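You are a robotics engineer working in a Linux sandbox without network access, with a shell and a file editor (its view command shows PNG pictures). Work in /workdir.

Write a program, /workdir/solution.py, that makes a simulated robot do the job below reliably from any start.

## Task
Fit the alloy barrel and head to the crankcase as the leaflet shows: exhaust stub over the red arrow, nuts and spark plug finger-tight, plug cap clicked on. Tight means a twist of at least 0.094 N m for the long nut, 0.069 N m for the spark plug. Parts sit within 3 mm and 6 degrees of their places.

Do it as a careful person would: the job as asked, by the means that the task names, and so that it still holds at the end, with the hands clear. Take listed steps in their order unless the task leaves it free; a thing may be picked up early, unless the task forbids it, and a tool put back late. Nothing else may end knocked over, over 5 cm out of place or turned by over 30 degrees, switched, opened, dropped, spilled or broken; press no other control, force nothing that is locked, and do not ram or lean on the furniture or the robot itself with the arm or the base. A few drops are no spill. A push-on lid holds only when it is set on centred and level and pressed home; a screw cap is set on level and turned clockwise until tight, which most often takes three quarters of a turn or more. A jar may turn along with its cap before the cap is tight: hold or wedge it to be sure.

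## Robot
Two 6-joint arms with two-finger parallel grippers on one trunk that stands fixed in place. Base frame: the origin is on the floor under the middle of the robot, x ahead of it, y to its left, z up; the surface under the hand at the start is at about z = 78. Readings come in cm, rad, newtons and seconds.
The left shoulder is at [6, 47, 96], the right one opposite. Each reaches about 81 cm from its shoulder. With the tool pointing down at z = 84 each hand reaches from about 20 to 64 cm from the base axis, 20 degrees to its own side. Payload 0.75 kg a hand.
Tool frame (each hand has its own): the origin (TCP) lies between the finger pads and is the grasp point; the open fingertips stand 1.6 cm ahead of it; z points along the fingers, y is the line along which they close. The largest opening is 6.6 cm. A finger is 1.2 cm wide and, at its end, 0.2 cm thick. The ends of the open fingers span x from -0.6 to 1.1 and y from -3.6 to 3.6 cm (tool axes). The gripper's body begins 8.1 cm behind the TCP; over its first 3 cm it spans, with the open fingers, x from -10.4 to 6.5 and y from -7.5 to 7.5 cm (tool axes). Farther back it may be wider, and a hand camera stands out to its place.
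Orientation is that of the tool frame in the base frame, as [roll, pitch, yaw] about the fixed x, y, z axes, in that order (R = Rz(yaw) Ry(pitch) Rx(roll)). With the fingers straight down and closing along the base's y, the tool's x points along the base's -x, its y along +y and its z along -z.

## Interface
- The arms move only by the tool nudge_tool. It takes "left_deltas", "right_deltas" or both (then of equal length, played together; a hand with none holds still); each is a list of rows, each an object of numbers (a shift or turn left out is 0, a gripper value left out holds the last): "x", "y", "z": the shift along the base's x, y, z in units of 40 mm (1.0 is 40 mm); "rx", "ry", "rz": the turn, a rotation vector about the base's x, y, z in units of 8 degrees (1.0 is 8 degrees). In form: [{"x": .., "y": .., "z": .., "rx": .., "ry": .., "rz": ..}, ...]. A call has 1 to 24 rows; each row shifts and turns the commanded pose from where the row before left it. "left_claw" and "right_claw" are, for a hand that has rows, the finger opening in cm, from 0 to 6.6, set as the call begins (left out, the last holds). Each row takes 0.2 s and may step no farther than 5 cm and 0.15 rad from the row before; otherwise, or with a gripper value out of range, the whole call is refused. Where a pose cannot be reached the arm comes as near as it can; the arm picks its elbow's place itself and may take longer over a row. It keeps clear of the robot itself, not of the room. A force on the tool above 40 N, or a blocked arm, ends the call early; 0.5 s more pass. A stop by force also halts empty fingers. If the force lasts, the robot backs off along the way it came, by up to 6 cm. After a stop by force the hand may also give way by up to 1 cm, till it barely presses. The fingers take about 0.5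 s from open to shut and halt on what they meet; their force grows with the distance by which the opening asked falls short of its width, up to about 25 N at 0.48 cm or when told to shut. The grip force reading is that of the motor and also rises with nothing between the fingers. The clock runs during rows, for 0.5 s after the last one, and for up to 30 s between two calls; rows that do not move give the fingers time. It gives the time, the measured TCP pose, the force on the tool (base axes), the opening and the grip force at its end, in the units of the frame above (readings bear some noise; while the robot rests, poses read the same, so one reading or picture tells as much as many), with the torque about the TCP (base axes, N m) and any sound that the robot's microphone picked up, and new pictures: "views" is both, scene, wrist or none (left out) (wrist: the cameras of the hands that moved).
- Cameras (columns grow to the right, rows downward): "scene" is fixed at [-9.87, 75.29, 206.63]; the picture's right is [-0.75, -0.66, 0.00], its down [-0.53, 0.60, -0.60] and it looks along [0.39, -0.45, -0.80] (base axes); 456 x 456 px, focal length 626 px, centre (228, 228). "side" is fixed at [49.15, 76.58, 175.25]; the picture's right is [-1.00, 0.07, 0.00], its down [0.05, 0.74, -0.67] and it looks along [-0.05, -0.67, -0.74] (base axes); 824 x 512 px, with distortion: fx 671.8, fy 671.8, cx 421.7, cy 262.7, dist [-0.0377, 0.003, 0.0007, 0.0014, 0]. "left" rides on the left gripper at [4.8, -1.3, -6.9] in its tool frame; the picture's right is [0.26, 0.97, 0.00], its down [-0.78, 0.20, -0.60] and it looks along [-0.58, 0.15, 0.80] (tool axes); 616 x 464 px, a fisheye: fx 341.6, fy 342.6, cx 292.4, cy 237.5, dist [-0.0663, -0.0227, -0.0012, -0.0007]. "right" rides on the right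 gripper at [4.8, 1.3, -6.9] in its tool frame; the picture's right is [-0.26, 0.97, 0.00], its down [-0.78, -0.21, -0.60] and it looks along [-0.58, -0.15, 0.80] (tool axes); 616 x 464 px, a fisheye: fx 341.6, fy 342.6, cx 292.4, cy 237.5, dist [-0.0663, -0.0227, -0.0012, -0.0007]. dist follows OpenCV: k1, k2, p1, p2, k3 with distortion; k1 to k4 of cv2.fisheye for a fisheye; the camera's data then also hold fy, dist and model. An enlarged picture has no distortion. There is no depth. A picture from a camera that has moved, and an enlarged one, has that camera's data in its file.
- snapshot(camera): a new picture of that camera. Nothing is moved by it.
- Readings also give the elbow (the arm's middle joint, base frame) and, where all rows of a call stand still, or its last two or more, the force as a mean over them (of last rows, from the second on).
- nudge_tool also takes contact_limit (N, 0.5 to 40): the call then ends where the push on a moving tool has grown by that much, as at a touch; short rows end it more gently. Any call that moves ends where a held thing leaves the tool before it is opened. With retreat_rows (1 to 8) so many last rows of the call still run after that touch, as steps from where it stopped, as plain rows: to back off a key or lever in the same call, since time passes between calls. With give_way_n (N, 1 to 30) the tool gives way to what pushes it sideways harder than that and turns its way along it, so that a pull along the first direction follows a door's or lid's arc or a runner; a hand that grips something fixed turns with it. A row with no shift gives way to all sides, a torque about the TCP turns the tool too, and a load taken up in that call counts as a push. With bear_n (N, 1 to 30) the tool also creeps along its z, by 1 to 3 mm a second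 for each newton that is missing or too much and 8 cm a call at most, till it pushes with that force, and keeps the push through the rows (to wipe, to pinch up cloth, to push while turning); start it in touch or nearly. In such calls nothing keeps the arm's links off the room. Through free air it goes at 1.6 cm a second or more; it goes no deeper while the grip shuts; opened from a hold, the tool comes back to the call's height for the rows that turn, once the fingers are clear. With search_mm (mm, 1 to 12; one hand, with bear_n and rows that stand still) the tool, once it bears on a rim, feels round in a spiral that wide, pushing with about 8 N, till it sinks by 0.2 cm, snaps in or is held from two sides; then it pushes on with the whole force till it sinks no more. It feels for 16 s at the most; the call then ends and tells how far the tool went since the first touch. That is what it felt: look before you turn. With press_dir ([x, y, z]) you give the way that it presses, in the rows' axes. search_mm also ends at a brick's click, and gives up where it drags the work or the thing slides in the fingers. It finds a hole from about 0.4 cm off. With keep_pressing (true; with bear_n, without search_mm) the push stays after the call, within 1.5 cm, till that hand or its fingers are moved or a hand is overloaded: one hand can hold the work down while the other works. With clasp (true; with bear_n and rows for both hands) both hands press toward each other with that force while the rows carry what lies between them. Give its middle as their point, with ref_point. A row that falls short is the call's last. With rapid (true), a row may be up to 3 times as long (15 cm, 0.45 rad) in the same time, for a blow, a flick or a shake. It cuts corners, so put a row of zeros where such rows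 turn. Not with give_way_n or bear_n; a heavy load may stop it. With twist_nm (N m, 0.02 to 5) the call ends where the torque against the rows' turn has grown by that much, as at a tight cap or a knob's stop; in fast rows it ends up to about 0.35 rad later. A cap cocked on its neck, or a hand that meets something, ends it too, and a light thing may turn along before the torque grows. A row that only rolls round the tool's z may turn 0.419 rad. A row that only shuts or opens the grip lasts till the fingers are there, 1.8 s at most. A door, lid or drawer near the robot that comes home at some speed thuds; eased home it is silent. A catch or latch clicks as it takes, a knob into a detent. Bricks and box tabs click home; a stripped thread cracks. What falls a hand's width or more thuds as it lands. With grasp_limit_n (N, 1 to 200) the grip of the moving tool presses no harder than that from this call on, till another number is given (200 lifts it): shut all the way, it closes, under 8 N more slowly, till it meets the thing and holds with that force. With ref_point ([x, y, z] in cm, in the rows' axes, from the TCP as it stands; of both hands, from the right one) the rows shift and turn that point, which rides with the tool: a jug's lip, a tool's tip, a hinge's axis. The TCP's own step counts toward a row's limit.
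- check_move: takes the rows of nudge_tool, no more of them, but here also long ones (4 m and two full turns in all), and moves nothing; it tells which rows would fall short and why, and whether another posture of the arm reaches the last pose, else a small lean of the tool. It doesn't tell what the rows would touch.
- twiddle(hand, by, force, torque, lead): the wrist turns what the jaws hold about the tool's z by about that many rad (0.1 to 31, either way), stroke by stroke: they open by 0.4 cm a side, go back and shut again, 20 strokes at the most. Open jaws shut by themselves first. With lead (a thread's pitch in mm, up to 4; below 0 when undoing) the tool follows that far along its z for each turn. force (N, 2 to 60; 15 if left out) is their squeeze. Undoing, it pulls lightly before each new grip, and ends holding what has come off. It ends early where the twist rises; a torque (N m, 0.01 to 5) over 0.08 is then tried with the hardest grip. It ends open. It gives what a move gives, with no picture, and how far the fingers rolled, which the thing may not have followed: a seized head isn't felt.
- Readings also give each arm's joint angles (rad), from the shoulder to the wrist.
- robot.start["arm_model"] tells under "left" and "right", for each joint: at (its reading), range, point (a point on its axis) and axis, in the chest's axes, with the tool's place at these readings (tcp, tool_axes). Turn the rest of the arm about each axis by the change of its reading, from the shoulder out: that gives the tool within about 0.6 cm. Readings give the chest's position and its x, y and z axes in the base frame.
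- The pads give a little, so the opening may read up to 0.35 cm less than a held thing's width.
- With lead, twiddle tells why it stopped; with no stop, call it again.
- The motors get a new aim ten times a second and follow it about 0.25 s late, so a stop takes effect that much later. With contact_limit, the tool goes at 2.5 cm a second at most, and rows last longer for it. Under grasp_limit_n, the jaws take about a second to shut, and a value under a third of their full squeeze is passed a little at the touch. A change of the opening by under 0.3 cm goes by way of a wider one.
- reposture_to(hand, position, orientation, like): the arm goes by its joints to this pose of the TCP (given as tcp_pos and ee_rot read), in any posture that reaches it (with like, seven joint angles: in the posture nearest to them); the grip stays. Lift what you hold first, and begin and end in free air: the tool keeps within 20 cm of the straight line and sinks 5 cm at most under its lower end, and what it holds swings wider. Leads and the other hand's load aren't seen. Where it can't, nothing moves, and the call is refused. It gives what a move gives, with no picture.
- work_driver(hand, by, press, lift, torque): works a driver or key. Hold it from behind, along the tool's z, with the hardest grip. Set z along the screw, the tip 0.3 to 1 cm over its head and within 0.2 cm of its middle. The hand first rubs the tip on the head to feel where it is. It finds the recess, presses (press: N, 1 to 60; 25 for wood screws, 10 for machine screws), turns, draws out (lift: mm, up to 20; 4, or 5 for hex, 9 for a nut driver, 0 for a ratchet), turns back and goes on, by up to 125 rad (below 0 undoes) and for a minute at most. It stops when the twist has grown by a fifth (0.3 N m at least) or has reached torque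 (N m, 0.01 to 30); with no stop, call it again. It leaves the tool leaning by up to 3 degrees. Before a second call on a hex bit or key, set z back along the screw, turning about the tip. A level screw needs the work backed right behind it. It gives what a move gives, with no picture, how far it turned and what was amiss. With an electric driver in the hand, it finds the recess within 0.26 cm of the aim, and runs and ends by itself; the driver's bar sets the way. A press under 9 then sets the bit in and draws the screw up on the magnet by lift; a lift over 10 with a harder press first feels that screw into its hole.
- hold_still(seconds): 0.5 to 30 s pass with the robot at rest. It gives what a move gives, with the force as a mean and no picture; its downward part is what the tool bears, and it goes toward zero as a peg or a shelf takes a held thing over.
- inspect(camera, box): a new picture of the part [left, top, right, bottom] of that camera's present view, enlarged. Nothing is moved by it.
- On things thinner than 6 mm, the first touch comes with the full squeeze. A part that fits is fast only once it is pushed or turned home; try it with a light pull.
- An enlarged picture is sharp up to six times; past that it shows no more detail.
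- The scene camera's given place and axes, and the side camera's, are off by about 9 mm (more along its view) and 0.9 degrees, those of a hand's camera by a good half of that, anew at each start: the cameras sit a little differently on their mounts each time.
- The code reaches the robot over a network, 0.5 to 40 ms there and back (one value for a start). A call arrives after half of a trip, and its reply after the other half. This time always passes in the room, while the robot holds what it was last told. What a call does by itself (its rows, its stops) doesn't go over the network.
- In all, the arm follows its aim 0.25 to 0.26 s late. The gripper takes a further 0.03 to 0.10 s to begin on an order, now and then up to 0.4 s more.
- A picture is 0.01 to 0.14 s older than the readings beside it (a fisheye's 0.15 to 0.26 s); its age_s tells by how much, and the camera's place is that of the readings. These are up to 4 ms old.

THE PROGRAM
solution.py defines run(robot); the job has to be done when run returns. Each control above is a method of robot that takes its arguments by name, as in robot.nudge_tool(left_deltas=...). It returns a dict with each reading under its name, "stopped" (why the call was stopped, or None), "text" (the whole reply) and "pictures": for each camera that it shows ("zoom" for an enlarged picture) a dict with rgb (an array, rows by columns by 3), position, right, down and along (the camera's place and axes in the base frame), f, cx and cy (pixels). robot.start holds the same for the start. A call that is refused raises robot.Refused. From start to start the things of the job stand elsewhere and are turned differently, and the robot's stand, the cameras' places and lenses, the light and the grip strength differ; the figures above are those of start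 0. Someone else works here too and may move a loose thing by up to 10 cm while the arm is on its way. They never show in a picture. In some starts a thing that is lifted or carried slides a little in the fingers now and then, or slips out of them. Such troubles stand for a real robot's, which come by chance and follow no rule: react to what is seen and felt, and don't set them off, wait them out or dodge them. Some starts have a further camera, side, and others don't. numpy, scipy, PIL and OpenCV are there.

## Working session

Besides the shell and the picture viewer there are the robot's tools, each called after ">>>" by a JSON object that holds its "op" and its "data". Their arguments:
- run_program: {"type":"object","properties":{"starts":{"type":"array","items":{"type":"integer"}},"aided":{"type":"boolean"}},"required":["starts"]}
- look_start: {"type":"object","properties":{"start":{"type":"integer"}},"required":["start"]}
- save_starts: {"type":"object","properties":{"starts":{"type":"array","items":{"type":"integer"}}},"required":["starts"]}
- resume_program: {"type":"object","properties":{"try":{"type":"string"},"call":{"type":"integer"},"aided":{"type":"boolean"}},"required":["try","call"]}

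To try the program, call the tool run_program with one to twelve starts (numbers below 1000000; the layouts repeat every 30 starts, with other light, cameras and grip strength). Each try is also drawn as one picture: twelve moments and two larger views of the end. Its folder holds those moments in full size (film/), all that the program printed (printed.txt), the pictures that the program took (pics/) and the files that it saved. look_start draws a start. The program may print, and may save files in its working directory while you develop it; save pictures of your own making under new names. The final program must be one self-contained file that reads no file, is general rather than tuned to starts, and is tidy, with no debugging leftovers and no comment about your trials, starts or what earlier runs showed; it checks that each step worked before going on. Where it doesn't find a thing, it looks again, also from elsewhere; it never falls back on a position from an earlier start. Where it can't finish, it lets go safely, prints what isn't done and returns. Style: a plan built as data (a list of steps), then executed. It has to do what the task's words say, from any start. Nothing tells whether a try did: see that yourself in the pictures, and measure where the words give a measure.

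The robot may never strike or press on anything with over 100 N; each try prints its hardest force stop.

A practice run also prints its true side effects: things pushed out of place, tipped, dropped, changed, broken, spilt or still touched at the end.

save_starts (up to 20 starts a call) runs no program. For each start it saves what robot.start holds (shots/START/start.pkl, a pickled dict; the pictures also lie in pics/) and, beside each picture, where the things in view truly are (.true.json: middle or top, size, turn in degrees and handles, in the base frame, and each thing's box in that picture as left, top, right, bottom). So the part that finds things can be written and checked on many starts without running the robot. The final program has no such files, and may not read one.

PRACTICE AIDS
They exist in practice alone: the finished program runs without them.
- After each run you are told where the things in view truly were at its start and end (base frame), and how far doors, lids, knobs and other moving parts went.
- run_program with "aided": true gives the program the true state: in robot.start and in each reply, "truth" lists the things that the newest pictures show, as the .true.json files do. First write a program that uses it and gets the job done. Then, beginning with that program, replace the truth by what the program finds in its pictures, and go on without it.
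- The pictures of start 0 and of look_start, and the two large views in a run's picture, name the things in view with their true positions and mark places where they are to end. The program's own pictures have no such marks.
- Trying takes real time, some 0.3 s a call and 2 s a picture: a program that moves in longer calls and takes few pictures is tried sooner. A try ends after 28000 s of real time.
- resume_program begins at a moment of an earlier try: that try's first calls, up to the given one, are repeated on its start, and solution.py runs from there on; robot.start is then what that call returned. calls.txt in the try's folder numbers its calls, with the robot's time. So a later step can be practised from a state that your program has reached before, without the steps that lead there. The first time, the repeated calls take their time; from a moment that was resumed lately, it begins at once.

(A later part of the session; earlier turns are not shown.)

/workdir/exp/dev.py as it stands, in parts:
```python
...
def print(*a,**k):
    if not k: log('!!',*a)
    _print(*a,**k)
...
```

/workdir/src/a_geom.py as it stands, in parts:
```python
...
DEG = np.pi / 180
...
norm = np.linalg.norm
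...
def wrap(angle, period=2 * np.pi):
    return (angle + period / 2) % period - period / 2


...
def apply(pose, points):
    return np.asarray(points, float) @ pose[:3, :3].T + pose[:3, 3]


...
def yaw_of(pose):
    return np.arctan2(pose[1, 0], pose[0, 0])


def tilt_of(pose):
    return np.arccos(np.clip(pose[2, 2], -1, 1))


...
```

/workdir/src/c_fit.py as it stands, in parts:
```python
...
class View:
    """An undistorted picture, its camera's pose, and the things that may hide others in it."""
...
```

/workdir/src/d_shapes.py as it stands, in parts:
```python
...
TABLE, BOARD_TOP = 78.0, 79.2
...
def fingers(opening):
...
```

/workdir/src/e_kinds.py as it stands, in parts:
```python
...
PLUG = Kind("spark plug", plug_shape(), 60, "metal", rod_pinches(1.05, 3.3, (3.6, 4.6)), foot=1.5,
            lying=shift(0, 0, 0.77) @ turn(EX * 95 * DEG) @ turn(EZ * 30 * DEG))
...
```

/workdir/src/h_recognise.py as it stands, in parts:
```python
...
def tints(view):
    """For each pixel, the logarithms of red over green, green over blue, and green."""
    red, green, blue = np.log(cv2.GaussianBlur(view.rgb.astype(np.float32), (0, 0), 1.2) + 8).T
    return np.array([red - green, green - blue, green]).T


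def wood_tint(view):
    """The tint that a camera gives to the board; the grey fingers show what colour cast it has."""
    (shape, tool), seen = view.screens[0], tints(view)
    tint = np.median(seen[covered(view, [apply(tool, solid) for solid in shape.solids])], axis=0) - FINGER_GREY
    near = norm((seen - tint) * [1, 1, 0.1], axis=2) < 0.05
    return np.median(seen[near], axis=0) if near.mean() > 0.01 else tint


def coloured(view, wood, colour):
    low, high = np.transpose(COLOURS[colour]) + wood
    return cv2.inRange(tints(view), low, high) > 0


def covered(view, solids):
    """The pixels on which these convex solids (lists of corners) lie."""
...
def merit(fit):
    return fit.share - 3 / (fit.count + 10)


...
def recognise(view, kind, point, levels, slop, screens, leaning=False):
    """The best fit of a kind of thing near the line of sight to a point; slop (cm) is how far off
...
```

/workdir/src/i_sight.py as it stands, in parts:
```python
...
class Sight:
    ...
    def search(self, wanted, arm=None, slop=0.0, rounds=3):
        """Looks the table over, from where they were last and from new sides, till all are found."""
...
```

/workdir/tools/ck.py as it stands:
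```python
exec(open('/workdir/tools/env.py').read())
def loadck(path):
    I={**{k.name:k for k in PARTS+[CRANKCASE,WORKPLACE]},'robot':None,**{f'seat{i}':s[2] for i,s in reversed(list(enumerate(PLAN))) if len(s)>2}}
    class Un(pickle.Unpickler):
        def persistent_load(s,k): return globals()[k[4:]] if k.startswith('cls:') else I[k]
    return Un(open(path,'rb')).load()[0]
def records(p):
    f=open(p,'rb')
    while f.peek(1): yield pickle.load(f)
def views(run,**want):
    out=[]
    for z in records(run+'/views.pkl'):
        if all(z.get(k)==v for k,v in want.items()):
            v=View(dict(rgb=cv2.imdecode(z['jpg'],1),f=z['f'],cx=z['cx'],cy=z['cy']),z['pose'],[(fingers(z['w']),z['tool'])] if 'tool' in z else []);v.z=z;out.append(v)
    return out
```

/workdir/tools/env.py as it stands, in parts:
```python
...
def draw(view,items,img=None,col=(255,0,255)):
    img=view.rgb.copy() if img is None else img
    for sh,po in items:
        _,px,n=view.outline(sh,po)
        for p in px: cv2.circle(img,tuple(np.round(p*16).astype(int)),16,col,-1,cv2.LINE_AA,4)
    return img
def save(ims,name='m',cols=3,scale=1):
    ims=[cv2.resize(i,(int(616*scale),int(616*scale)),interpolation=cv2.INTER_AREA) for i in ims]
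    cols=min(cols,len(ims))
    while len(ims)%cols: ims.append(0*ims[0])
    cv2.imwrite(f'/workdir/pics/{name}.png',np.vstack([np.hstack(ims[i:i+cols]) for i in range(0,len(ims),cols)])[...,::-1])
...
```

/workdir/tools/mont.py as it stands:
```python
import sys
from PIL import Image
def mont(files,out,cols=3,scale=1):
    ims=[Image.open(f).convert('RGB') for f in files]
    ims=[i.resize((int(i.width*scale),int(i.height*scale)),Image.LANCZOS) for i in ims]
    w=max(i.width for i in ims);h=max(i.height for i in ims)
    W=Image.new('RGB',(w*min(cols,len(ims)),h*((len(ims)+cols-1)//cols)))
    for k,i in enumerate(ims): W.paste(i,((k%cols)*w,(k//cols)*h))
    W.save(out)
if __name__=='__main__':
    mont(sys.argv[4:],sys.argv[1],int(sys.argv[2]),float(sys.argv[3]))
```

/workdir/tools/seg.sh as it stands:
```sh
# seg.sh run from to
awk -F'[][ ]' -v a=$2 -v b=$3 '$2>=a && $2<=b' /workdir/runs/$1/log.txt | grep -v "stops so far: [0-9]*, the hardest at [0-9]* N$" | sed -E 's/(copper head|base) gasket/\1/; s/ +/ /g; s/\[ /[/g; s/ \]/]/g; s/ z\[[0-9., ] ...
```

```bash
cd /workdir && W=175 bash tools/seg.sh 046_start455 1036 1085; echo; W=190 bash tools/seg.sh 046_start474 1125 1345
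```

```text
[1036 1432s] roll -1.04>-0.66 STOP lag 7 Mz -0.05/-0.04 w 1.24 tip 21.42
[1038 1434s] roll -0.66>-0.61 STOP lag 15 Mz -0.04/-0.07 w 1.25 tip 21.43
[1040 1438s] STEP 15 tighten a long nut cpu 85
[1044 1441s] refit r crankcase m0.63 n641 d [-0.01 -0.01 0.01] [0.1 -0. -0.3] [44.56 -20.75 89.16] y-25.4 t0.3 | true [44.2, -20.5, 89.2] y-25.0 t0 
[1045 1441s] refit r crankcase m0.62 n350 d [0.01 -0. -0.04] [-0.2 0.1 0.4] [44.56 -20.75 89.13] y-25.0 t0.1 | true [44.2, -20.5, 89.2] y-25.0 t0 
[1046 1443s] settle True 0 [0.11 0.04 -0.21] [-0.3 0.2 -0.1]
[1049 1446s] sink left -0.09 moved [0. -0. -1.57] [-0. 0. 0.2] F [10.4 6.6 3.3]
[1049 1446s] settle True 0 [0.11 0.03 -0.18] [-0.3 0.2 0.]
[1050 1447s] roll -1.06>-1.05 lag 5 Mz -0.01/0.0 w 2.43 tip 21.22
[1052 1448s] settle True 2 [-0.01 0.03 -0.05] [-0.1 0.2 -0.]
[1055 1453s] roll -1.05>-0.55 STOP lag 10 Mz 0.02/0.08 w 1.26 tip 21.34
[1056 1455s] roll -0.55>0.15 lag 1 Mz 0.08/0.05 w 1.38 tip 21.63
[1057 1457s] nudge_tool {'twist_nm': 0.15000000000000002, 'rapid': False} stopped in row 6 (right hand): the held thing left the tool; the commanded pose is now the measured o
[1057 1457s] !! Setback in 'tighten a long nut': the right arm was stopped in row 6 (right hand): the held thing left the tool; the commanded pose is now the measured one
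[1057 1457s] RECOVER
[1065 1465s] refit r crankcase m0.74 n825 d [-0.02 0.01 0.02] [-0.1 -0.2 -0.3] [44.54 -20.74 89.15] y-25.3 t0.2 | true [44.2, -20.5, 89.2] y-25.0 t0 
[1069 1475s] refit r crankcase m0.63 n635 d [-0.01 -0. 0.01] [0.1 0. 0.2] [44.53 -20.74 89.17] y-25.1 t0.1 | true [44.2, -20.5, 89.2] y-25.0 t0 
[1070 1475s] refit r crankcase m0.62 n345 d [0.02 0. -0.03] [0. -0.1 0.1] [44.55 -20.73 89.14] y-25.0 t0.1 | true [44.2, -20.5, 89.2] y-25.0 t0 
[1071 1477s] settle True 0 [-0.09 0.06 0.07] [-0.2 0.2 0.]
[1074 1480s] sink left -0.09 moved [0.06 -0.06 -1.85] [0. 0. 0.] F [11. 6.2 2.8]
[1074 1480s] settle True 0 [-0.03 0. -0.18] [-0.2 0.2 0.]
[1075 1481s] roll -1.06>-1.05 lag 6 Mz 0.02/0.02 w 2.38 tip 21.24
[1075 1481s] settle True 0 [-0.03 -0.02 -0.06] [-0.2 0.1 0.]
[1078 1485s] roll -1.05>-0.53 STOP lag 5 Mz 0.07/0.07 w 1.22 tip 21.29
[1080 1487s] roll -0.53>-0.52 STOP lag 7 Mz 0.07/0.12 w 1.23 tip 21.31
[1082 1490s] STEP 16 tighten a long nut cpu 92

[1125 1465s] examine r spark plug m0.45 n105 False [33.79 -3.2 79.98] y-147.4 t89.3 | true [34.5, -3.3, 80.0] y-141.0 t95
[1128 1469s] sweep r [51.52 -31.03 79.2] ['spark plug']
[1129 1469s] examine r spark plug m0.43 n91 False [34.14 -4.21 79.98] y-149.3 t91.5 | true [34.5, -3.3, 80.0] y-141.0 t95
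[1132 1472s] sweep r [35.93 -34.7 79.2] ['spark plug']
[1133 1472s] examine r spark plug m0.25 n73 False [26.61 -16.43 79.25] y89.9 t106.9 | true [34.5, -3.3, 80.0] y-141.0 t95
[1134 1472s] examine r spark plug m0.26 n74 False [26.59 -18.87 79.26] y89.8 t107.0 | true [34.5, -3.3, 80.0] y-141.0 t95
[1135 1472s] examine r spark plug m0.25 n73 False [26.55 -20.78 79.2] y89.8 t107.0 | true [34.5, -3.3, 80.0] y-141.0 t95
[1138 1477s] sweep r [46.11 -23.08 79.2] ['spark plug']
[1139 1477s] examine r spark plug m0.51 n96 False [33.78 -3.23 80.01] y-147.6 t89.5 | true [34.5, -3.3, 80.0] y-141.0 t95
[1142 1480s] examine r spark plug m0.57 n115 False [33.82 -3.34 80.08] y-154.7 t94.9 | true [34.5, -3.3, 80.0] y-141.0 t95
[1146 1487s] sweep l [52.08 16.58 79.2] ['spark plug']
[1147 1487s] examine l spark plug m0.37 n98 False [58.17 27.52 78.78] y-163.7 t90.1 | true [34.5, -3.3, 80.0] y-141.0 t95
[1151 1492s] sweep r [45.27 -33.57 79.2] ['spark plug']
[1154 1495s] sweep r [43.41 -22.09 79.2] ['spark plug']
[1155 1495s] examine r spark plug m0.45 n96 False [33.71 -3.18 79.97] y-148.2 t89.8 | true [34.5, -3.3, 80.0] y-141.0 t95
[1158 1500s] sweep r [35.75 -52.1 79.2] ['spark plug']
[1159 1500s] examine r spark plug m0.11 n38 False [25.53 -56.53 78.8] y-1.4 t89.9 | true [34.5, -3.3, 80.0] y-141.0 t95
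[1160 1500s] examine r spark plug m0.12 n40 False [25.49 -61.91 78.8] y-1.3 t89.6 | true [34.5, -3.3, 80.0] y-141.0 t95
[1163 1503s] sweep r [54.18 -52.3 79.2] ['spark plug']
[1167 1509s] sweep l [30.99 23.39 79.2] ['spark plug']
[1168 1509s] examine l spark plug m0.59 n149 True [33.88 -3.32 79.99] y-150.9 t91.5 | true [34.5, -3.3, 80.0] y-141.0 t95
[1168 1509s] PICK right spark plug [33.88 -3.32 80.] y-150.9 t90.0 lean 45 use 1 cost 2.8
[1173 1519s] refit r spark plug m0.61 n136 d [-0.1 0.12 -0.41] [-0.9 0.1 1.6] [33.78 -3.2 79.59] y-149.3 t90.8 | true [34.5, -3.3, 80.0] y-141.0 t95 
[1173 1519s] examine r spark plug m0.52 n120 False [33.71 -3.14 79.81] y-149.5 t89.9 | true [34.5, -3.3, 80.0] y-141.0 t95
[1174 1521s] nudge_tool {} right hand out of reach, approached as far as the arm can: row 2 (row 2: the arm would meet the robot's body; short by 0.9 cm and 0.017 rad)
[1174 1521s] !! Setback in 'screw the spark plug in': the right arm was at the end of its reach
[1174 1521s] RECOVER
[1181 1530s] refit r crankcase m0.72 n820 d [-0.09 -0.05 0.18] [-0. -0.2 0.] [46.11 -24.69 89.31] y-121.5 t0.4 | true [46.8, -24.8, 89.2] y-121.0 t0 
[1181 1530s] PICK right spark plug [33.78 -3.2 79.59] y-149.3 t90.8 lean 1 use 0 cost 4.0
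[1185 1542s] refit r spark plug m0.55 n116 d [-0.06 -0.24 0.9] [3.3 -25.2 -2.] [33.72 -3.43 80.49] y-149.3 t100.1 | true [34.5, -3.3, 80.0] y-141.0 t95 
[1185 1542s] examine r spark plug m0.41 n106 False [34.83 -5.16 80.04] y30.9 t89.5 | true [34.5, -3.3, 80.0] y-141.0 t95
[1186 1544s] settle True 0 [-0.02 0.09 -0.17] [0.1 0.3 0.1]
[1190 1548s] sink left -0.01 moved [-0.1 -0.22 -1.67] [-0. -0.2 0.2] F [3.7 8.2 -3.3]
[1194 1552s] grip r spark plug m0.47 n90 BAD d [-0.13 0. 0.55] [7.7 10.4 -9.1] [33.58 -3.3 84.48] y177.2 t96.1 | true [34.1, -3.3, 84.7] y176.0 t85 w1.51
[1198 1561s] grip r spark plug m0.63 n114 d [-0.35 -0.08 0.92] [7.8 -0.1 -11.8] [36.87 -36.92 82.5] y-100.7 t91.1 | true [37.6, -37.1, 82.9] y-101.0 t88 w1.51
[1202 1573s] grip r spark plug m0.66 n114 d [-0.01 0.06 -0.12] [0.1 -4.7 -1.7] [37.15 -37.35 83.41] y-31.7 t84.8 | true [37.9, -37.2, 83.7] y-33.0 t86 w1.5
[1203 1576s] settle True 0 [0.25 -0.04 0.21] [0.4 -0.4 -0.1]
[1206 1579s] sink left -0.02 moved [0.03 0.05 -1.38] [-0.1 0.2 0.1] F [0.4 0.7 2.4]
[1206 1579s] RELEASE spark plug [37.42 -37.21 79.85] y-32.5 t90.4 w 1.5 F [0.4 0.7 2.4]
[1210 1582s] refit r spark plug m0.49 n109 BAD d [-0.03 0.27 0.04] [-0.8 -0.1 3.] [37.1 -36.96 80.06] y-29.5 t89.4 | true [37.7, -36.9, 80.0] y-32.0 t95 
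[1210 1582s] examine r spark plug m0.45 n100 False [37.12 -36.96 79.95] y-32.2 t90.9 | true [37.7, -36.9, 80.0] y-32.0 t95
[1213 1588s] sweep r [34.92 -37.5 79.2] ['spark plug']
[1214 1588s] examine r spark plug m0.42 n100 False [36.98 -36.95 80.01] y-31.4 t89.9 | true [37.7, -36.9, 80.0] y-32.0 t95
[1215 1588s] examine r spark plug m0.06 n31 False [25.21 -63.64 78.8] y175.3 t89.5 | true [37.7, -36.9, 80.0] y-32.0 t95
[1216 1588s] examine r spark plug m0.21 n45 False [24.22 -68.69 78.8] y-77.1 t89.5 | true [37.7, -36.9, 80.0] y-32.0 t95
[1219 1594s] sweep r [47.82 -29.65 79.2] ['spark plug']
[1222 1598s] sweep r [35.98 -19.41 79.2] ['spark plug']
[1223 1598s] examine r spark plug m0.43 n101 False [36.97 -37.03 80.01] y-31.3 t89.8 | true [37.7, -36.9, 80.0] y-32.0 t95
[1226 1602s] sweep r [46.19 -57.18 79.2] ['spark plug']
[1229 1606s] sweep r [44.84 -18.56 79.2] ['spark plug']
[1230 1606s] examine r spark plug m0.48 n111 False [36.95 -36.95 80.01] y-37.2 t90.5 | true [37.7, -36.9, 80.0] y-32.0 t95
[1233 1608s] examine r spark plug m0.44 n114 False [36.44 -36.02 81.27] y-40.0 t59.9 | true [37.7, -36.9, 80.0] y-32.0 t95
[1236 1614s] sweep r [48.62 -34.21 79.2] ['spark plug']
[1237 1614s] examine r spark plug m0.47 n109 False [37.08 -36.86 80.04] y-31.8 t90.1 | true [37.7, -36.9, 80.0] y-32.0 t95
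[1240 1616s] examine r spark plug m0.38 n100 False [37.28 -37.1 80.03] y-37.2 t89.8 | true [37.7, -36.9, 80.0] y-32.0 t95
[1243 1621s] sweep r [45.51 -22.93 79.2] ['spark plug']
[1244 1621s] examine r spark plug m0.63 n140 True [36.89 -36.91 79.95] y-32.4 t94.0 | true [37.7, -36.9, 80.0] y-32.0 t95
[1244 1621s] PICK right spark plug [36.89 -36.91 80.] y-32.4 t90.0 lean 45 use 1 cost 3.7
[1247 1627s] refit r spark plug m0.47 n110 BAD d [0.24 -0.01 -0.35] [0.4 -0.2 1.5] [37.13 -36.92 79.65] y-30.8 t90.5 | true [37.7, -36.9, 80.0] y-32.0 t95 
[1247 1627s] examine r spark plug m0.43 n101 False [37.13 -37.01 79.89] y-30.9 t90.1 | true [37.7, -36.9, 80.0] y-32.0 t95
[1247 1627s] !! Setback in 'screw the spark plug in': the spark plug is not where it was
[1247 1627s] RECOVER
[1252 1636s] refit r crankcase m0.78 n1147 d [0.06 -0.03 0.09] [-0.4 0.2 -0.1] [46.17 -24.71 89.25] y-121.6 t0.4 | true [46.8, -24.8, 89.2] y-121.0 t0 
[1255 1642s] sweep r [35.5 -41.22 79.2] ['spark plug']
[1256 1642s] examine r spark plug m0.45 n119 False [36.91 -36.89 80.] y-33.6 t91.1 | true [37.7, -36.9, 80.0] y-32.0 t95
[1259 1645s] sweep r [41.21 -18.74 79.2] ['spark plug']
[1260 1645s] examine r spark plug m0.45 n106 False [36.95 -37. 79.99] y-35.1 t90.7 | true [37.7, -36.9, 80.0] y-32.0 t95
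[1263 1648s] examine r spark plug m0.64 n150 True [36.86 -36.65 80.35] y-34.4 t97.0 | true [37.7, -36.9, 80.0] y-32.0 t95
[1263 1648s] PICK right spark plug [36.86 -36.65 80.35] y-34.4 t97.0 lean 49 use 1 cost 3.5
[1266 1654s] refit r spark plug m0.58 n105 d [0.37 -0.32 -0.13] [8.6 -1.4 -2.6] [37.23 -36.97 80.21] y-41.6 t105.0 | true [37.7, -36.9, 80.0] y-32.0 t95 
[1266 1654s] examine r spark plug m0.51 n109 False [37.2 -36.93 79.9] y-30.9 t90.2 | true [37.7, -36.9, 80.0] y-32.0 t95
[1268 1657s] settle True 1 [0.1 0. -0.13] [0.3 0.1 -0.3]
[1271 1660s] sink left 1.24 moved [0.15 -0.03 -0.72] [0.2 1.4 -1.] F [-5.9 1.2 11.7]
[1272 1661s] !! Setback in 'screw the spark plug in': the fingers do not get down round the spark plug
[1272 1661s] RECOVER
[1277 1669s] refit r crankcase m0.83 n1167 d [0.03 0.06 -0.03] [-0.5 0.2 0.] [46.2 -24.66 89.13] y-121.6 t0.6 | true [46.8, -24.8, 89.2] y-121.0 t0 
[1277 1669s] PICK right spark plug [37.23 -36.97 80.21] y-41.6 t105.0 lean 0 use 0 cost 0.9
[1282 1682s] refit r spark plug m0.69 n153 d [-0.11 0.09 -0.19] [-7.5 6.5 1.5] [37.12 -36.89 80.02] y-34.8 t95.2 | true [37.7, -36.9, 80.0] y-32.0 t95 
[1282 1682s] examine r spark plug m0.72 n157 True [37.18 -36.84 80.19] y-28.1 t96.4 | true [37.7, -36.9, 80.0] y-32.0 t95
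[1282 1682s] !! Setback in 'screw the spark plug in': the spark plug has to be taken in another way
[1282 1682s] RECOVER
[1287 1691s] refit r crankcase m0.78 n1067 d [-0.08 -0.1 0.04] [-0.5 0.2 0.1] [46.11 -24.76 89.2] y-121.5 t0.5 | true [46.8, -24.8, 89.2] y-121.0 t0 
[1287 1691s] PICK right spark plug [37.12 -36.89 80.] y-32.0 t90.0 lean 45 use 1 cost 3.7
[1291 1702s] refit r spark plug m0.51 n117 d [-0.01 -0.03 -0.32] [1.3 -0.8 1.] [37.11 -36.92 79.68] y-31.0 t91.6 | true [37.7, -36.9, 80.0] y-32.0 t95 
[1291 1702s] examine r spark plug m0.57 n115 False [37.63 -37.19 81.84] y-16.1 t45.9 | true [37.7, -36.9, 80.0] y-32.0 t95
[1292 1704s] settle True 0 [0.06 0.07 -0.03] [-0.1 0.1 0.2]
[1298 1710s] sink left 0.14 moved [0.2 0.12 -1.62] [0.4 -0.2 -0.4] F [-4.1 0.5 3.5]
[1302 1713s] grip r spark plug m0.70 n147 d [0.34 -0.08 0.29] [-21.1 3.1 -20.2] [37.1 -36.35 83.54] y6.4 t94.2 | true [37.7, -36.4, 83.8] y9.0 t92 w0.97
[1306 1722s] grip r spark plug m0.73 n151 d [0.05 0.02 -0.1] [0.7 -4. 0.1] [36.89 -37.51 85.32] y-120.8 t4.1 | true [37.5, -37.7, 85.3] y-150.0 t3 w0.97
[1307 1725s] settle True 0 [0.18 0.08 0.21] [0.1 -0.3 -0.2]
[1311 1728s] sink left 0.15 moved [0.02 -0.05 -1.2] [0.1 -0.1 -0.2] F [-0.5 -0.8 7.6]
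[1311 1728s] RELEASE spark plug [37.36 -37.19 82.38] y-120.4 t0.5 w 0.97 F [-0.5 -0.8 7.6]
[1315 1732s] refit r spark plug m0.78 n187 d [0.29 -0.12 0.08] [0.6 0.4 1.] [37.43 -37.36 82.44] y-119.0 t0.7 | true [38.1, -37.4, 82.4] y-150.0 t0 
[1315 1732s] examine r spark plug m0.78 n187 True [37.42 -37.33 82.42] y0.6 t0.5 | true [38.1, -37.4, 82.4] y-150.0 t0
[1315 1732s] PICK right spark plug [37.43 -37.36 82.35] y-119.0 t0.0 lean 0 use 2 cost 0.0
[1319 1740s] refit r spark plug m0.89 n198 d [0.04 -0.08 0.08] [-0.7 -0.1 -0.3] [37.47 -37.44 82.43] y-119.3 t0.7 | true [38.1, -37.4, 82.4] y-150.0 t0 
[1321 1742s] settle True 1 [-0.01 0.06 -0.18] [-0.3 -0. -0.]
[1326 1747s] sink left -0.07 moved [-0.05 0.01 -2.79] [-0.1 0.3 0.] F [0.2 -0.9 1.8]
[1327 1748s] settle True 1 [0.05 -0.05 -0.07] [-0.3 0. 0.]
[1331 1752s] grip r spark plug m0.93 n146 d [-0.06 -0.01 -0.09] [-0.1 -0.2 0.9] [37.31 -37.48 86.21] y-120.3 t0.2 | true [37.9, -37.5, 86.2] y-150.0 t1 w0.97
[1331 1752s] INSERT spark plug
[1334 1757s] grip r spark plug m0.92 n144 d [-0.01 0. -0.02] [0.2 0.1 -0.3] [45.95 -24.79 104.45] y-91.3 t0.3 | true [46.5, -24.9, 104.5] y-121.0 t0 w0.97
[1335 1757s] refit r crankcase m0.62 n506 d [0.04 0.09 0.02] [-0.6 0.3 0.] [46.16 -24.67 89.18] y-121.4 t0.7 | true [46.8, -24.8, 89.2] y-121.0 t0 
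[1336 1757s] refit r cylinder head m0.92 n250 d [-0.01 -0.01 -0.01] [0.1 0. -0.] [46.2 -24.59 98.48] y-121.4 t0.6 | true [46.9, -24.7, 98.5] y59.0 t0 
[1342 1763s] settle True 5 [-0.04 0.03 -0.18] [-0.1 0.3 -0.2]
```

```bash
cd /workdir && export OMP_NUM_THREADS=1 OPENBLAS_NUM_THREADS=1 && cat src/c_fit.py && cat > /tmp/a.py <<'E'
exec(open('/workdir/tools/ck.py').read())
ims=[]
for v in views('/workdir/runs/046_start474',kind='spark plug'):
    t=[t for t in v.z['truth'] if t['name']=='spark plug']
    if not t or v.z.get('held'): continue
    t=t[0]; p=apply(v.z['fit'][0],PLUG.middle)
    if t['tilt']<60 or norm(p-t['centre'])>3: continue
    f=recognise(v,PLUG,p,[BOARD_TOP],0,[])
    print(v.z['n'],v.z['tag'][-11:],f'{merit(f):.2f}',f.count,round(wrap(yaw_of(f.pose)-t['yaw']*DEG)/DEG),round(tilt_of(f.pose)/DEG),end=' | ')
    ims.append((merit(f),draw(v,[(PLUG.shape,f.pose)])))
ims.sort(key=lambda a:a[0]);save([i for _,i in ims[:6]],scale=.75)
E
python3 /tmp/a.py
```

```text
# ---------------------------------------------------------------- fitting shapes to pictures

class View:
    """An undistorted picture, its camera's pose, and the things that may hide others in it."""

    def __init__(self, picture, pose, screens=()):
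        self.rgb = picture["rgb"]
        self.f = picture["f"]
        self.centre = np.array([picture["cx"], picture["cy"]]) - 0.5
        self.size = np.array(self.rgb.shape[1::-1])
        self.pose = pose
        self.screens = list(screens)
        self.tones = cv2.GaussianBlur(100 * np.log(self.rgb.astype(np.float32) + 40), (0, 0), 0.9)
        self._slopes = {}

    def project(self, points):
        local = apply(inv(self.pose), points)
        return local[..., :2] / np.maximum(local[..., 2:], 0.1) * self.f + self.centre

    def rays(self, pixels):
        return unit(at_height((np.atleast_2d(pixels) - self.centre) / self.f, 1)) @ self.pose[:3, :3].T

    def on_level(self, pixels, z):
        """Where the rays through these pixels meet the level z."""
        rays, eye = self.rays(pixels), self.pose[:3, 3]
        return eye + rays * (z - eye[2]) / np.minimum(rays[:, 2:], -0.02)

    def shows(self, points, screens=()):
        pixels = self.project(points)
        shown = ((pixels > 3) & (pixels < self.size - 4)).all(axis=1)
        for shape, pose in self.screens + list(screens):
            if shown.any():
                back = inv(pose)
                shown[shown] = ~shape.hides(apply(back, points[shown]),
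                                            apply(back, self.pose[:3, 3]), grow=0.06)
        return shown

    def outline(self, shape, pose, screens=()):
        """The shape's visible edge points (own frame), their pixels and the edges' normals."""
        points, tangents = shape.outline(apply(inv(pose), self.pose[:3, 3]))
        shown = self.shows(apply(pose, points), screens)
        points, tangents = points[shown], tangents[shown]
        pixels = self.project(apply(pose, points))
        along = unit(self.project(apply(pose, points + 0.01 * tangents)) - pixels)
        return points, pixels, along[:, ::-1] * [-1, 1]

    def sample(self, image, pixels):
        return cv2.remap(image, pixels.astype(np.float32), None, cv2.INTER_LINEAR,
                         borderMode=cv2.BORDER_REPLICATE)

    def edges_near(self, pixels, normals, reach):
        """Offsets along the normals, and strengths (0 to 1), of the picture's edges nearby."""
        steps = np.arange(-reach - 2, reach + 3)
        comb = pixels[:, None] + steps[:, None] * normals[:, None]
        side = normals[:, None, ::-1] * [-1.5, 1.5]
        tones = sum(self.sample(self.tones, comb + k * side) for k in (-1, 0, 1)) / 3
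        slope = norm(tones[:, 2:] - tones[:, :-2], axis=2) / 2
        before, here, after = slope[:, :-2], slope[:, 1:-1], slope[:, 2:]
        peak = (here > before) & (here >= after) & (here > 1.2)
        offsets = steps[2:-2] + 0.5 * (after - before) / np.maximum(2 * here - before - after, 1e-6)
        return np.where(peak, offsets, 0), peak * here ** 2 / (here ** 2 + 25)

    def slopes(self, scale):
        """For eight directions, how clear an edge across that direction each pixel shows."""
        if scale not in self._slopes:
            small = cv2.resize(self.tones, None, fx=1 / scale, fy=1 / scale,
                               interpolation=cv2.INTER_AREA)
            gx, gy = (cv2.Sobel(small, -1, *d) / 8 for d in ((1, 0), (0, 1)))
            xx, xy, yy = (gx * gx).sum(axis=2), (gx * gy).sum(axis=2), (gy * gy).sum(axis=2)
            power = xx + yy + 1e-6
            angles = np.arange(8, dtype=np.float32)[:, None, None] * np.float32(np.pi / 4)
            agree = (np.cos(angles) * (xx - yy) + np.sin(angles) * 2 * xy) / power
            self._slopes[scale] = (np.maximum(agree, 0) ** 2 - 0.2) * power / (power + 20) / 0.8
        return self._slopes[scale]

    def best_shift(self, pixels, normals, reach, scale):
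        """The shift, within reach pixels, that lays an outline best on edges, and its score."""
        slopes, r = self.slopes(scale), int(np.ceil(reach / scale))
        slopes = np.pad(slopes, ((0, 0), (r, r + 1), (r, r + 1)))
        cells = np.round((pixels + 0.5) / scale - 0.5).astype(int)
        bins = np.round(np.arctan2(normals[:, 1], normals[:, 0]) * 8 / np.pi).astype(int) % 8
        total = np.zeros((2 * r + 1, 2 * r + 1), np.float32)
        for (x, y), k in zip(cells, bins):
            total += slopes[k, y:y + 2 * r + 1, x:x + 2 * r + 1]
        _, score, _, where = cv2.minMaxLoc(total)
        return (np.array(where) - r) * scale, score / max(len(cells), 1)


class Fit:
    """A fitted pose, its information matrix (own frame), and how many edge points agree."""

    def __init__(self, pose, information=None, share=0.0, count=0):
        self.pose, self.information, self.share, self.count = pose, information, share, count


def doubt(pose, place, tilt, yaw=None, height=None, about=(0, 0, 0)):
    """Information matrix (own frame) of a pose known this well (cm, degrees) at one of its points."""
    spread = np.r_[place, place, place if height is None else height,
                   np.array([tilt, tilt, tilt if yaw is None else yaw]) * DEG]
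    to_base = np.kron(np.eye(2), pose[:3, :3])
    to_base[:3, 3:] = pose[:3, :3] @ np.cross(np.eye(3), about).T
    return to_base.T @ np.diag(spread ** -2.0) @ to_base


def slide_onto(view, shape, pose, reach, grain=0.15, level=False, screens=()):
    """Moves a pose across the view, by up to reach cm, to where its outline meets most edges."""
    points, pixels, normals = view.outline(shape, pose, screens)
    if len(points) < 12:
        return pose, 0.0
    middle = apply(pose, points.mean(axis=0))
    per_cm = view.f / max(apply(inv(view.pose), middle)[2], 1)
    step, score = view.best_shift(pixels, normals, min(reach * per_cm, 300),
                                  int(np.clip(round(grain * per_cm), 1, 12)))
    if level:
        moved = view.on_level(view.project(middle) + step, middle[2])[0] - middle
    else:
        moved = view.pose[:3, :2] @ step / per_cm
    return shift(moved) @ pose, score


def edge_rates(view, pose, points, normals):
    """How far (pixels) each edge point moves along its normal with each of the pose's freedoms."""
    relative = inv(view.pose) @ pose
    local = apply(relative, points)
    depth = local[:, 2:]
    rate = np.c_[normals, -(normals * local[:, :2] / depth).sum(axis=1)] * view.f / depth
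    rate = rate @ relative[:3, :3]
    return np.c_[rate, np.cross(points, rate)]


def fit_shape(views, shape, pose, prior, reach=0.3, screens=(), mean=None):
    """Refines a pose, at most reach cm off, till the shape's outline lies on the pictures' edges."""
    mean = pose if mean is None else mean
    fit = Fit(pose)
    for width in (reach, reach / 2, reach / 4, reach / 8, 0):
        rates, offsets, strengths, sigmas = [], [], [], []
        for view in views:
            points, pixels, normals = view.outline(shape, pose, screens)
            if len(points) < 8:
                continue
            rate = edge_rates(view, pose, points, normals)
            sigma = np.clip(max(width / 2, 0.015) * np.median(norm(rate[:, :3], axis=1)), 0.8, 20)
            offset, strength = view.edges_near(pixels, normals, int(2.5 * sigma + 2))
            best = np.argsort(-strength, axis=1)[:, :5]
            rates.append(rate)
            offsets.append(np.take_along_axis(offset, best, axis=1))
            strengths.append(np.take_along_axis(strength, best, axis=1))
            sigmas.append(np.full((len(points), 1), sigma))
        if not rates:
            return Fit(pose)
        rate, offset, strength, sigma = map(np.concatenate, (rates, offsets, strengths, sigmas))
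        step, drift = np.zeros(6), six_of(inv(mean) @ pose)
        for _ in range(6):
            near = np.exp(-0.5 * ((offset - (rate @ step)[:, None]) / sigma) ** 2)
            match = strength * near
            match /= match.sum(axis=1, keepdims=True) + 0.1
            information = rate.T @ (rate * match.sum(axis=1, keepdims=True) / sigma ** 2)
            pull = rate.T @ (match * offset / sigma ** 2).sum(axis=1)
            step = np.linalg.solve(information + prior, pull - prior @ drift)
        pose = pose @ pose_of(step)
        agree = ((near > 0.3) & (strength > 0.12)).any(axis=1)
        fit = Fit(pose, information, agree.mean(), agree.sum())
    return fit
1107  0.49 False 0.68 91 -12 94 | 1116  0.39 False 0.65 163 -12 95 | 1121  0.57 False 0.74 191 -12 94 | 1125  0.45 False 0.68 169 -12 95 | 1129  0.43 False 0.72 166 -12 96 | 1139  0.51 False 0.71 157 -12 95 | 1142  0.57 False 0.65 150 -12 95 | 1155  0.45 False 0.61 154 -12 95 | 1168 g 0.59 True 0.74 194 -12 94 | 1173 k plug 0.61 0.62 151 -12 95 | 1173  0.52 False 0.62 151 -12 95 | 1185 k plug 0.55 0.62 142 -12 95 | 1185  0.41 False 0.35 74 163 95 | 1210 k plug 0.49 0.65 159 -2 94 | 1210  0.45 False 0.65 158 -2 94 | 1214  0.42 False 0.61 156 -3 95 | 1223  0.43 False 0.62 158 -3 95 | 1230  0.48 False 0.62 159 -2 94 | 1233  0.44 False 0.55 129 -2 96 | 1237  0.47 False 0.60 167 -4 97 | 1240  0.38 False 0.56 153 -3 95 | 1244 g 0.63 True 0.75 184 -3 96 | 1247 k plug 0.47 0.62 151 -4 96 | 1247  0.43 False 0.63 155 -4 97 | 1256  0.45 False 0.56 132 -3 95 | 1260  0.45 False 0.66 172 -2 94 | 1263 g 0.64 True 0.63 163 -3 95 | 1266 k plug 0.58 0.65 141 -2 94 | 1266  0.51 False 0.64 139 -2 94 | 1282 k plug 0.69 0.67 166 -2 94 | 1282 g 0.72 True 0.67 165 -2 94 | 1291 k plug 0.51 0.66 160 -4 97 | 1291  0.57 False 0.65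 157 -4 97 | 
```

View /workdir/pics/m.png

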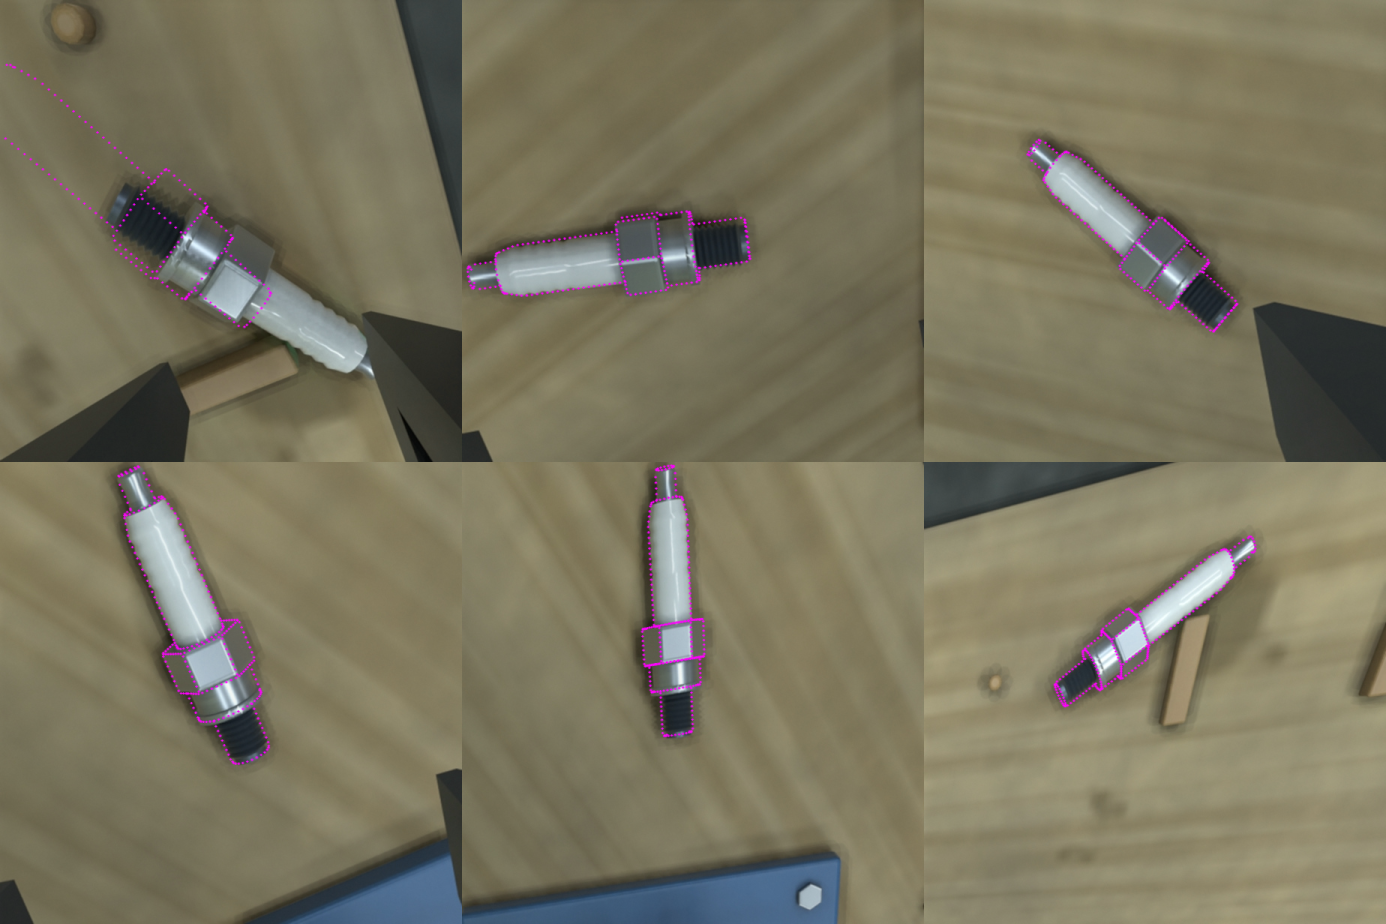

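```bash
cd /workdir && python3 - <<'E'
import re,glob,numpy as np
for name in ('spark plug','long nut','plug cap'):
    good=[];bad=[]
    for f in glob.glob('runs/04[1-6]_*/log.txt'):
        for l in open(f):
            m=re.search(r'examine . '+name+r' m([-\d.]+) n(\d+) (\w+) \[([^\]]+)\] y\S+ t(\S+) \| true \[([^\]]+)\] y\S+ t(\S+)',l)
            if m:
                p=np.array(m[4].split(),float);t=np.array(m[6].split(','),float)
                (good if np.linalg.norm(p-t)<3 else bad).append((float(m[1]),m[3],f[5:17],l[:6]))
    bad.sort(reverse=True)
    print(name,len(good),len(bad),bad[:10])
E
```

```text
spark plug 69 154 [(0.7, 'False', '046_start468', '[121 1'), (0.68, 'False', '046_start457', '[156 2'), (0.67, 'True', '046_start455', '[144 2'), (0.63, 'False', '046_start472', '[148 2'), (0.62, 'True', '046_start472', '[157 2'), (0.62, 'False', '041_start416', '[114 1'), (0.61, 'True', '046_start472', '[129 2'), (0.59, 'True', '045_start429', '[127 1'), (0.58, 'False', '041_start404', '[111 1'), (0.57, 'False', '045_start429', '[125 1')]
long nut 167 71 [(0.88, 'False', '045_start424', '[128 1'), (0.79, 'False', '041_start418', '[828 1'), (0.7, 'True', '041_start418', '[824 1'), (0.69, 'False', '045_start429', '[150 2'), (0.65, 'True', '041_start418', '[880 1'), (0.64, 'True', '041_start418', '[877 1'), (0.64, 'False', '045_start431', '[120 1'), (0.56, 'False', '041_start418', '[890 1'), (0.53, 'False', '045_start436', '[136 2'), (0.51, 'False', '045_start436', '[137 2')]
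plug cap 38 64 [(0.79, 'False', '041_start416', '[141 2'), (0.77, 'False', '041_start416', '[145 2'), (0.7, 'False', '045_start446', '[126 2'), (0.7, 'False', '041_start416', '[128 2'), (0.68, 'False', '041_start416', '[146 2'), (0.58, 'False', '041_start414', '[121 2'), (0.5, 'False', '041_start416', '[140 2'), (0.49, 'False', '045_start431', '[151 2'), (0.49, 'False', '045_start426', '[158 2'), (0.49, 'False', '045_start424', '[116 1')]
```

```bash
cd /workdir && for a in "046_start455 144" "046_start472 129" "046_start472 157" "046_start472 148" "045_start429 127" "046_start468 121" "046_start457 156"; do set -- $a; grep "^\[$2 " runs/$1/log.txt | grep examine | cut -c1-170; done; python3 tools/mont.py /tmp/a.png 3 0.6 runs/046_start455/o_0144.jpg runs/046_start472/o_0129.jpg runs/046_start472/o_0157.jpg runs/045_start429/o_0127.jpg runs/046_start468/o_0121.jpg runs/046_start457/o_0156.jpg
```

```text
[144 215s]    examine r spark plug m0.67 n152 True [ 61.22 -27.74  81.73] y-81.7 t51.9 | true [53.6, 21.5, 81.2] y66.0 t0 z[78.0, 84.4]
[129 217s]    examine r spark plug m0.61 n137 True [ 57.46 -32.29  81.06] y-89.2 t25.9 | true [52.6, 24.8, 81.2] y95.0 t0 z[78.0, 84.4]
[157 243s]    examine r spark plug m0.62 n145 True [ 62.19 -36.14  79.39] y130.5 t113.5 | true [52.6, 24.8, 81.2] y95.0 t0 z[78.0, 84.4]
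[148 234s]    examine r spark plug m0.63 n98 False [ 55.05 -34.31  82.28] y-89.5 t25.0 | true [52.6, 24.8, 81.2] y95.0 t0 z[78.0, 84.4]
[127 190s]    examine r spark plug m0.59 n142 True [ 65.5  -19.24  80.35] y-121.7 t52.6 | true [48.8, 37.3, 81.2] y-117.0 t0 z[78.0, 84.4]
[121 197s]    examine r spark plug m0.70 n28 False [58.87  6.81 82.1 ] y-29.8 t105.2 | true [44.6, 22.9, 82.4] y151.0 t0 z[79.2, 85.6]
[156 247s]    examine r spark plug m0.68 n21 False [54.39  0.63 81.09] y-179.4 t90.1 | true [31.1, 24.6, 82.4] y77.0 t0 z[79.2, 85.6]
```

View /tmp/a.png

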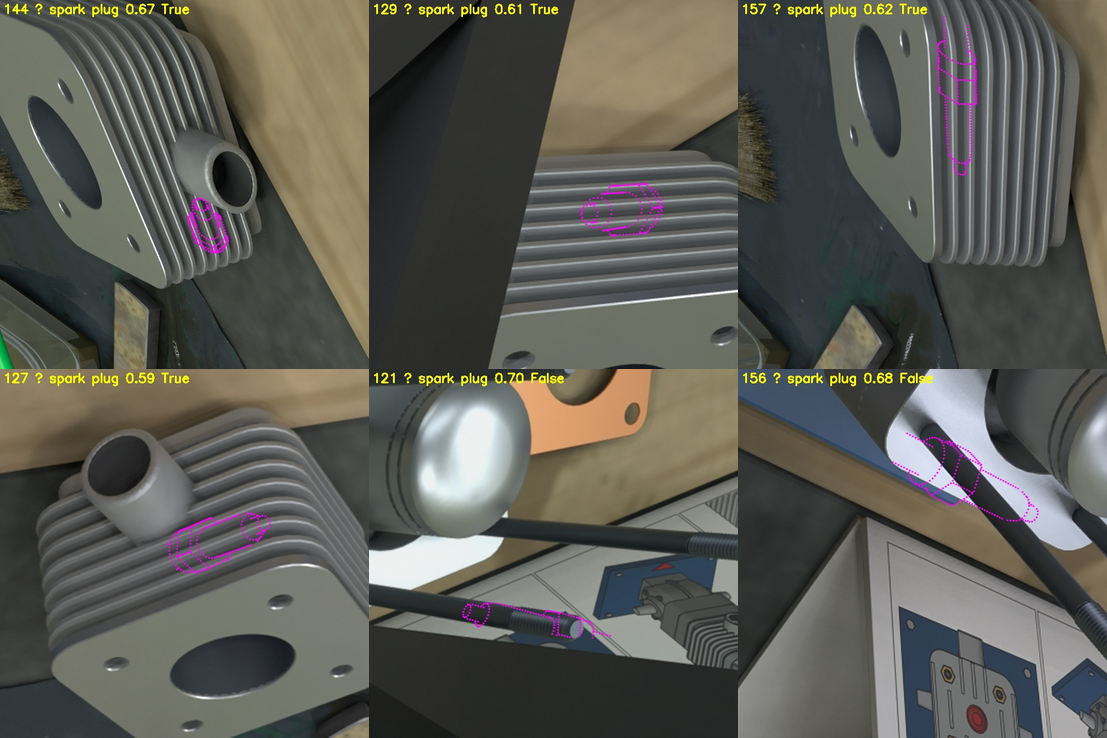

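```bash
cd /workdir && export OMP_NUM_THREADS=1 OPENBLAS_NUM_THREADS=1 && cat > /tmp/a.py <<'E'
exec(open('/workdir/tools/ck.py').read())
G=[];B=[]
for run in sorted(glob.glob('/workdir/runs/04[156]_*')):
    woods={}
    for z in records(run+'/views.pkl'):
        if z['tag']=='sweep' and tuple(z['wood']) not in woods or z['tag'].startswith('? spark'):
            v=View(dict(rgb=cv2.imdecode(z['jpg'],1),f=z['f'],cx=z['cx'],cy=z['cy']),z['pose'],[(fingers(z['w']),z['tool'])])
            if z['tag']=='sweep': woods[tuple(z['wood'])]=wood_tint(v);continue
            m=float(z['tag'].split()[-2])
            if m<0.45 or 'wood' not in z or tuple(z['wood']) not in woods: continue
            w=woods[tuple(z['wood'])];po=z['fit'][0]
            t=[t for t in z['truth'] if t['name']=='spark plug'];ok=t and norm(apply(po,PLUG.middle)-t[0]['centre'])<1.5
            if t and 1.5<norm(apply(po,PLUG.middle)-t[0]['centre'])<4: continue
            patch=covered(v,[apply(po,s) for s in PLUG.shape.solids]);c=coloured(v,w,'metal');T=tints(v)[...,2]-w[2]
            (G if ok else B).append([m]+[(c&(T>th))[patch].mean() for th in (-1.2,-0.25,0,0.15)]+[int(run[-3:]),z['n']])
G=np.array(G);B=np.array(B)
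print(len(G),np.percentile(G[:,:5],[0,3,10,50],axis=0));print(len(B),np.percentile(B[:,:5],[50,75,90,100],axis=0));print(B[B[:,3]>0.12])
E
python3 /tmp/a.py
```

```text
53 [[0.45 0.56 0.29 0.12 0.03]
 [0.45 0.65 0.4  0.14 0.04]
 [0.47 0.71 0.46 0.19 0.05]
 [0.73 0.81 0.56 0.38 0.2 ]]
35 [[0.52 1.   0.44 0.13 0.02]
 [0.57 1.   0.56 0.18 0.08]
 [0.63 1.   0.62 0.21 0.12]
 [0.7  1.   0.85 0.6  0.52]]
[[  0.46   1.     0.52   0.13   0.06 412.   118.  ]
 [  0.51   1.     0.57   0.15   0.06 412.   123.  ]
 [  0.52   1.     0.39   0.14   0.03 412.   149.  ]
 [  0.53   1.     0.77   0.18   0.03 412.   153.  ]
 [  0.55   1.     0.56   0.24   0.14 412.   159.  ]
 [  0.5    1.     0.58   0.18   0.09 412.   161.  ]
 [  0.54   1.     0.59   0.19   0.08 412.   170.  ]
 [  0.54   1.     0.56   0.18   0.11 455.   114.  ]
 [  0.51   1.     0.65   0.18   0.11 455.   118.  ]
 [  0.67   1.     0.4    0.19   0.1  455.   144.  ]
 [  0.49   0.97   0.74   0.23   0.13 455.   147.  ]
 [  0.45   1.     0.85   0.6    0.45 457.   147.  ]
 [  0.68   0.92   0.55   0.54   0.52 457.   156.  ]
 [  0.46   1.     0.57   0.12   0.03 472.   115.  ]
 [  0.61   1.     0.44   0.15   0.04 472.   129.  ]
 [  0.47   1.     0.49   0.14   0.01 472.   135.  ]
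 [  0.63   1.     0.39   0.14   0.05 472.   148.  ]
 [  0.49   1.     0.47   0.16   0.02 472.   153.  ]
 [  0.62   1.     0.51   0.16   0.07 472.   157.  ]]
```

```bash
cd /workdir && for f in runs/03[7]_*/log.txt runs/04[156]_*/log.txt; do grep -h "Setback.*\(slipped out\|held thing left\)" $f | sed -E "s/.*Setback in '([^']*)'.*/\1/" | tr '\n' ';' | sed "s|^|${f:5:12}: |;s|$|\n|"; done; ls -d runs/037_* runs/04[156]_* | wc -l
```

```text
037_start361: fit the base gasket;fit the base gasket;fit the head gasket;
037_start362: draw the crankcase within reach;fit the head;
037_start369: fit the barrel;
037_start385: tighten a long nut;
037_start387: fit the barrel;fit the barrel;fit the head gasket;
041_start393: fit the base gasket;fit the head gasket;
041_start400: tighten a long nut;
041_start403: draw the crankcase within reach;draw the crankcase within reach;fit the head gasket;fit the head;
041_start404: run a long nut down;
041_start409: fit the base gasket;fit the head gasket;fit the head gasket;
041_start411: fit the head gasket;
041_start412: fit the head gasket;tighten a long nut;
041_start414: draw the crankcase within reach;
045_start422: draw the crankcase within reach;
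045_start428: run a long nut down;
045_start429: draw the crankcase within reach;draw the crankcase within reach;
045_start431: draw the crankcase within reach;draw the crankcase within reach;
045_start449: fit the head gasket;
046_start451: draw the crankcase within reach;draw the crankcase within reach;draw the crankcase within reach;draw the crankcase within reach;draw the crankcase within reach;draw the crankcase within reach;draw the crankcase within reach;draw the crankcase within reach;
046_start455: tighten a long nut;
046_start457: draw the crankcase within reach;draw the crankcase within reach;fit the head;
046_start464: fit the base gasket;fit the base gasket;
046_start472: draw the crankcase within reach;
046_start473: fit the head gasket;fit the head gasket;
46
```

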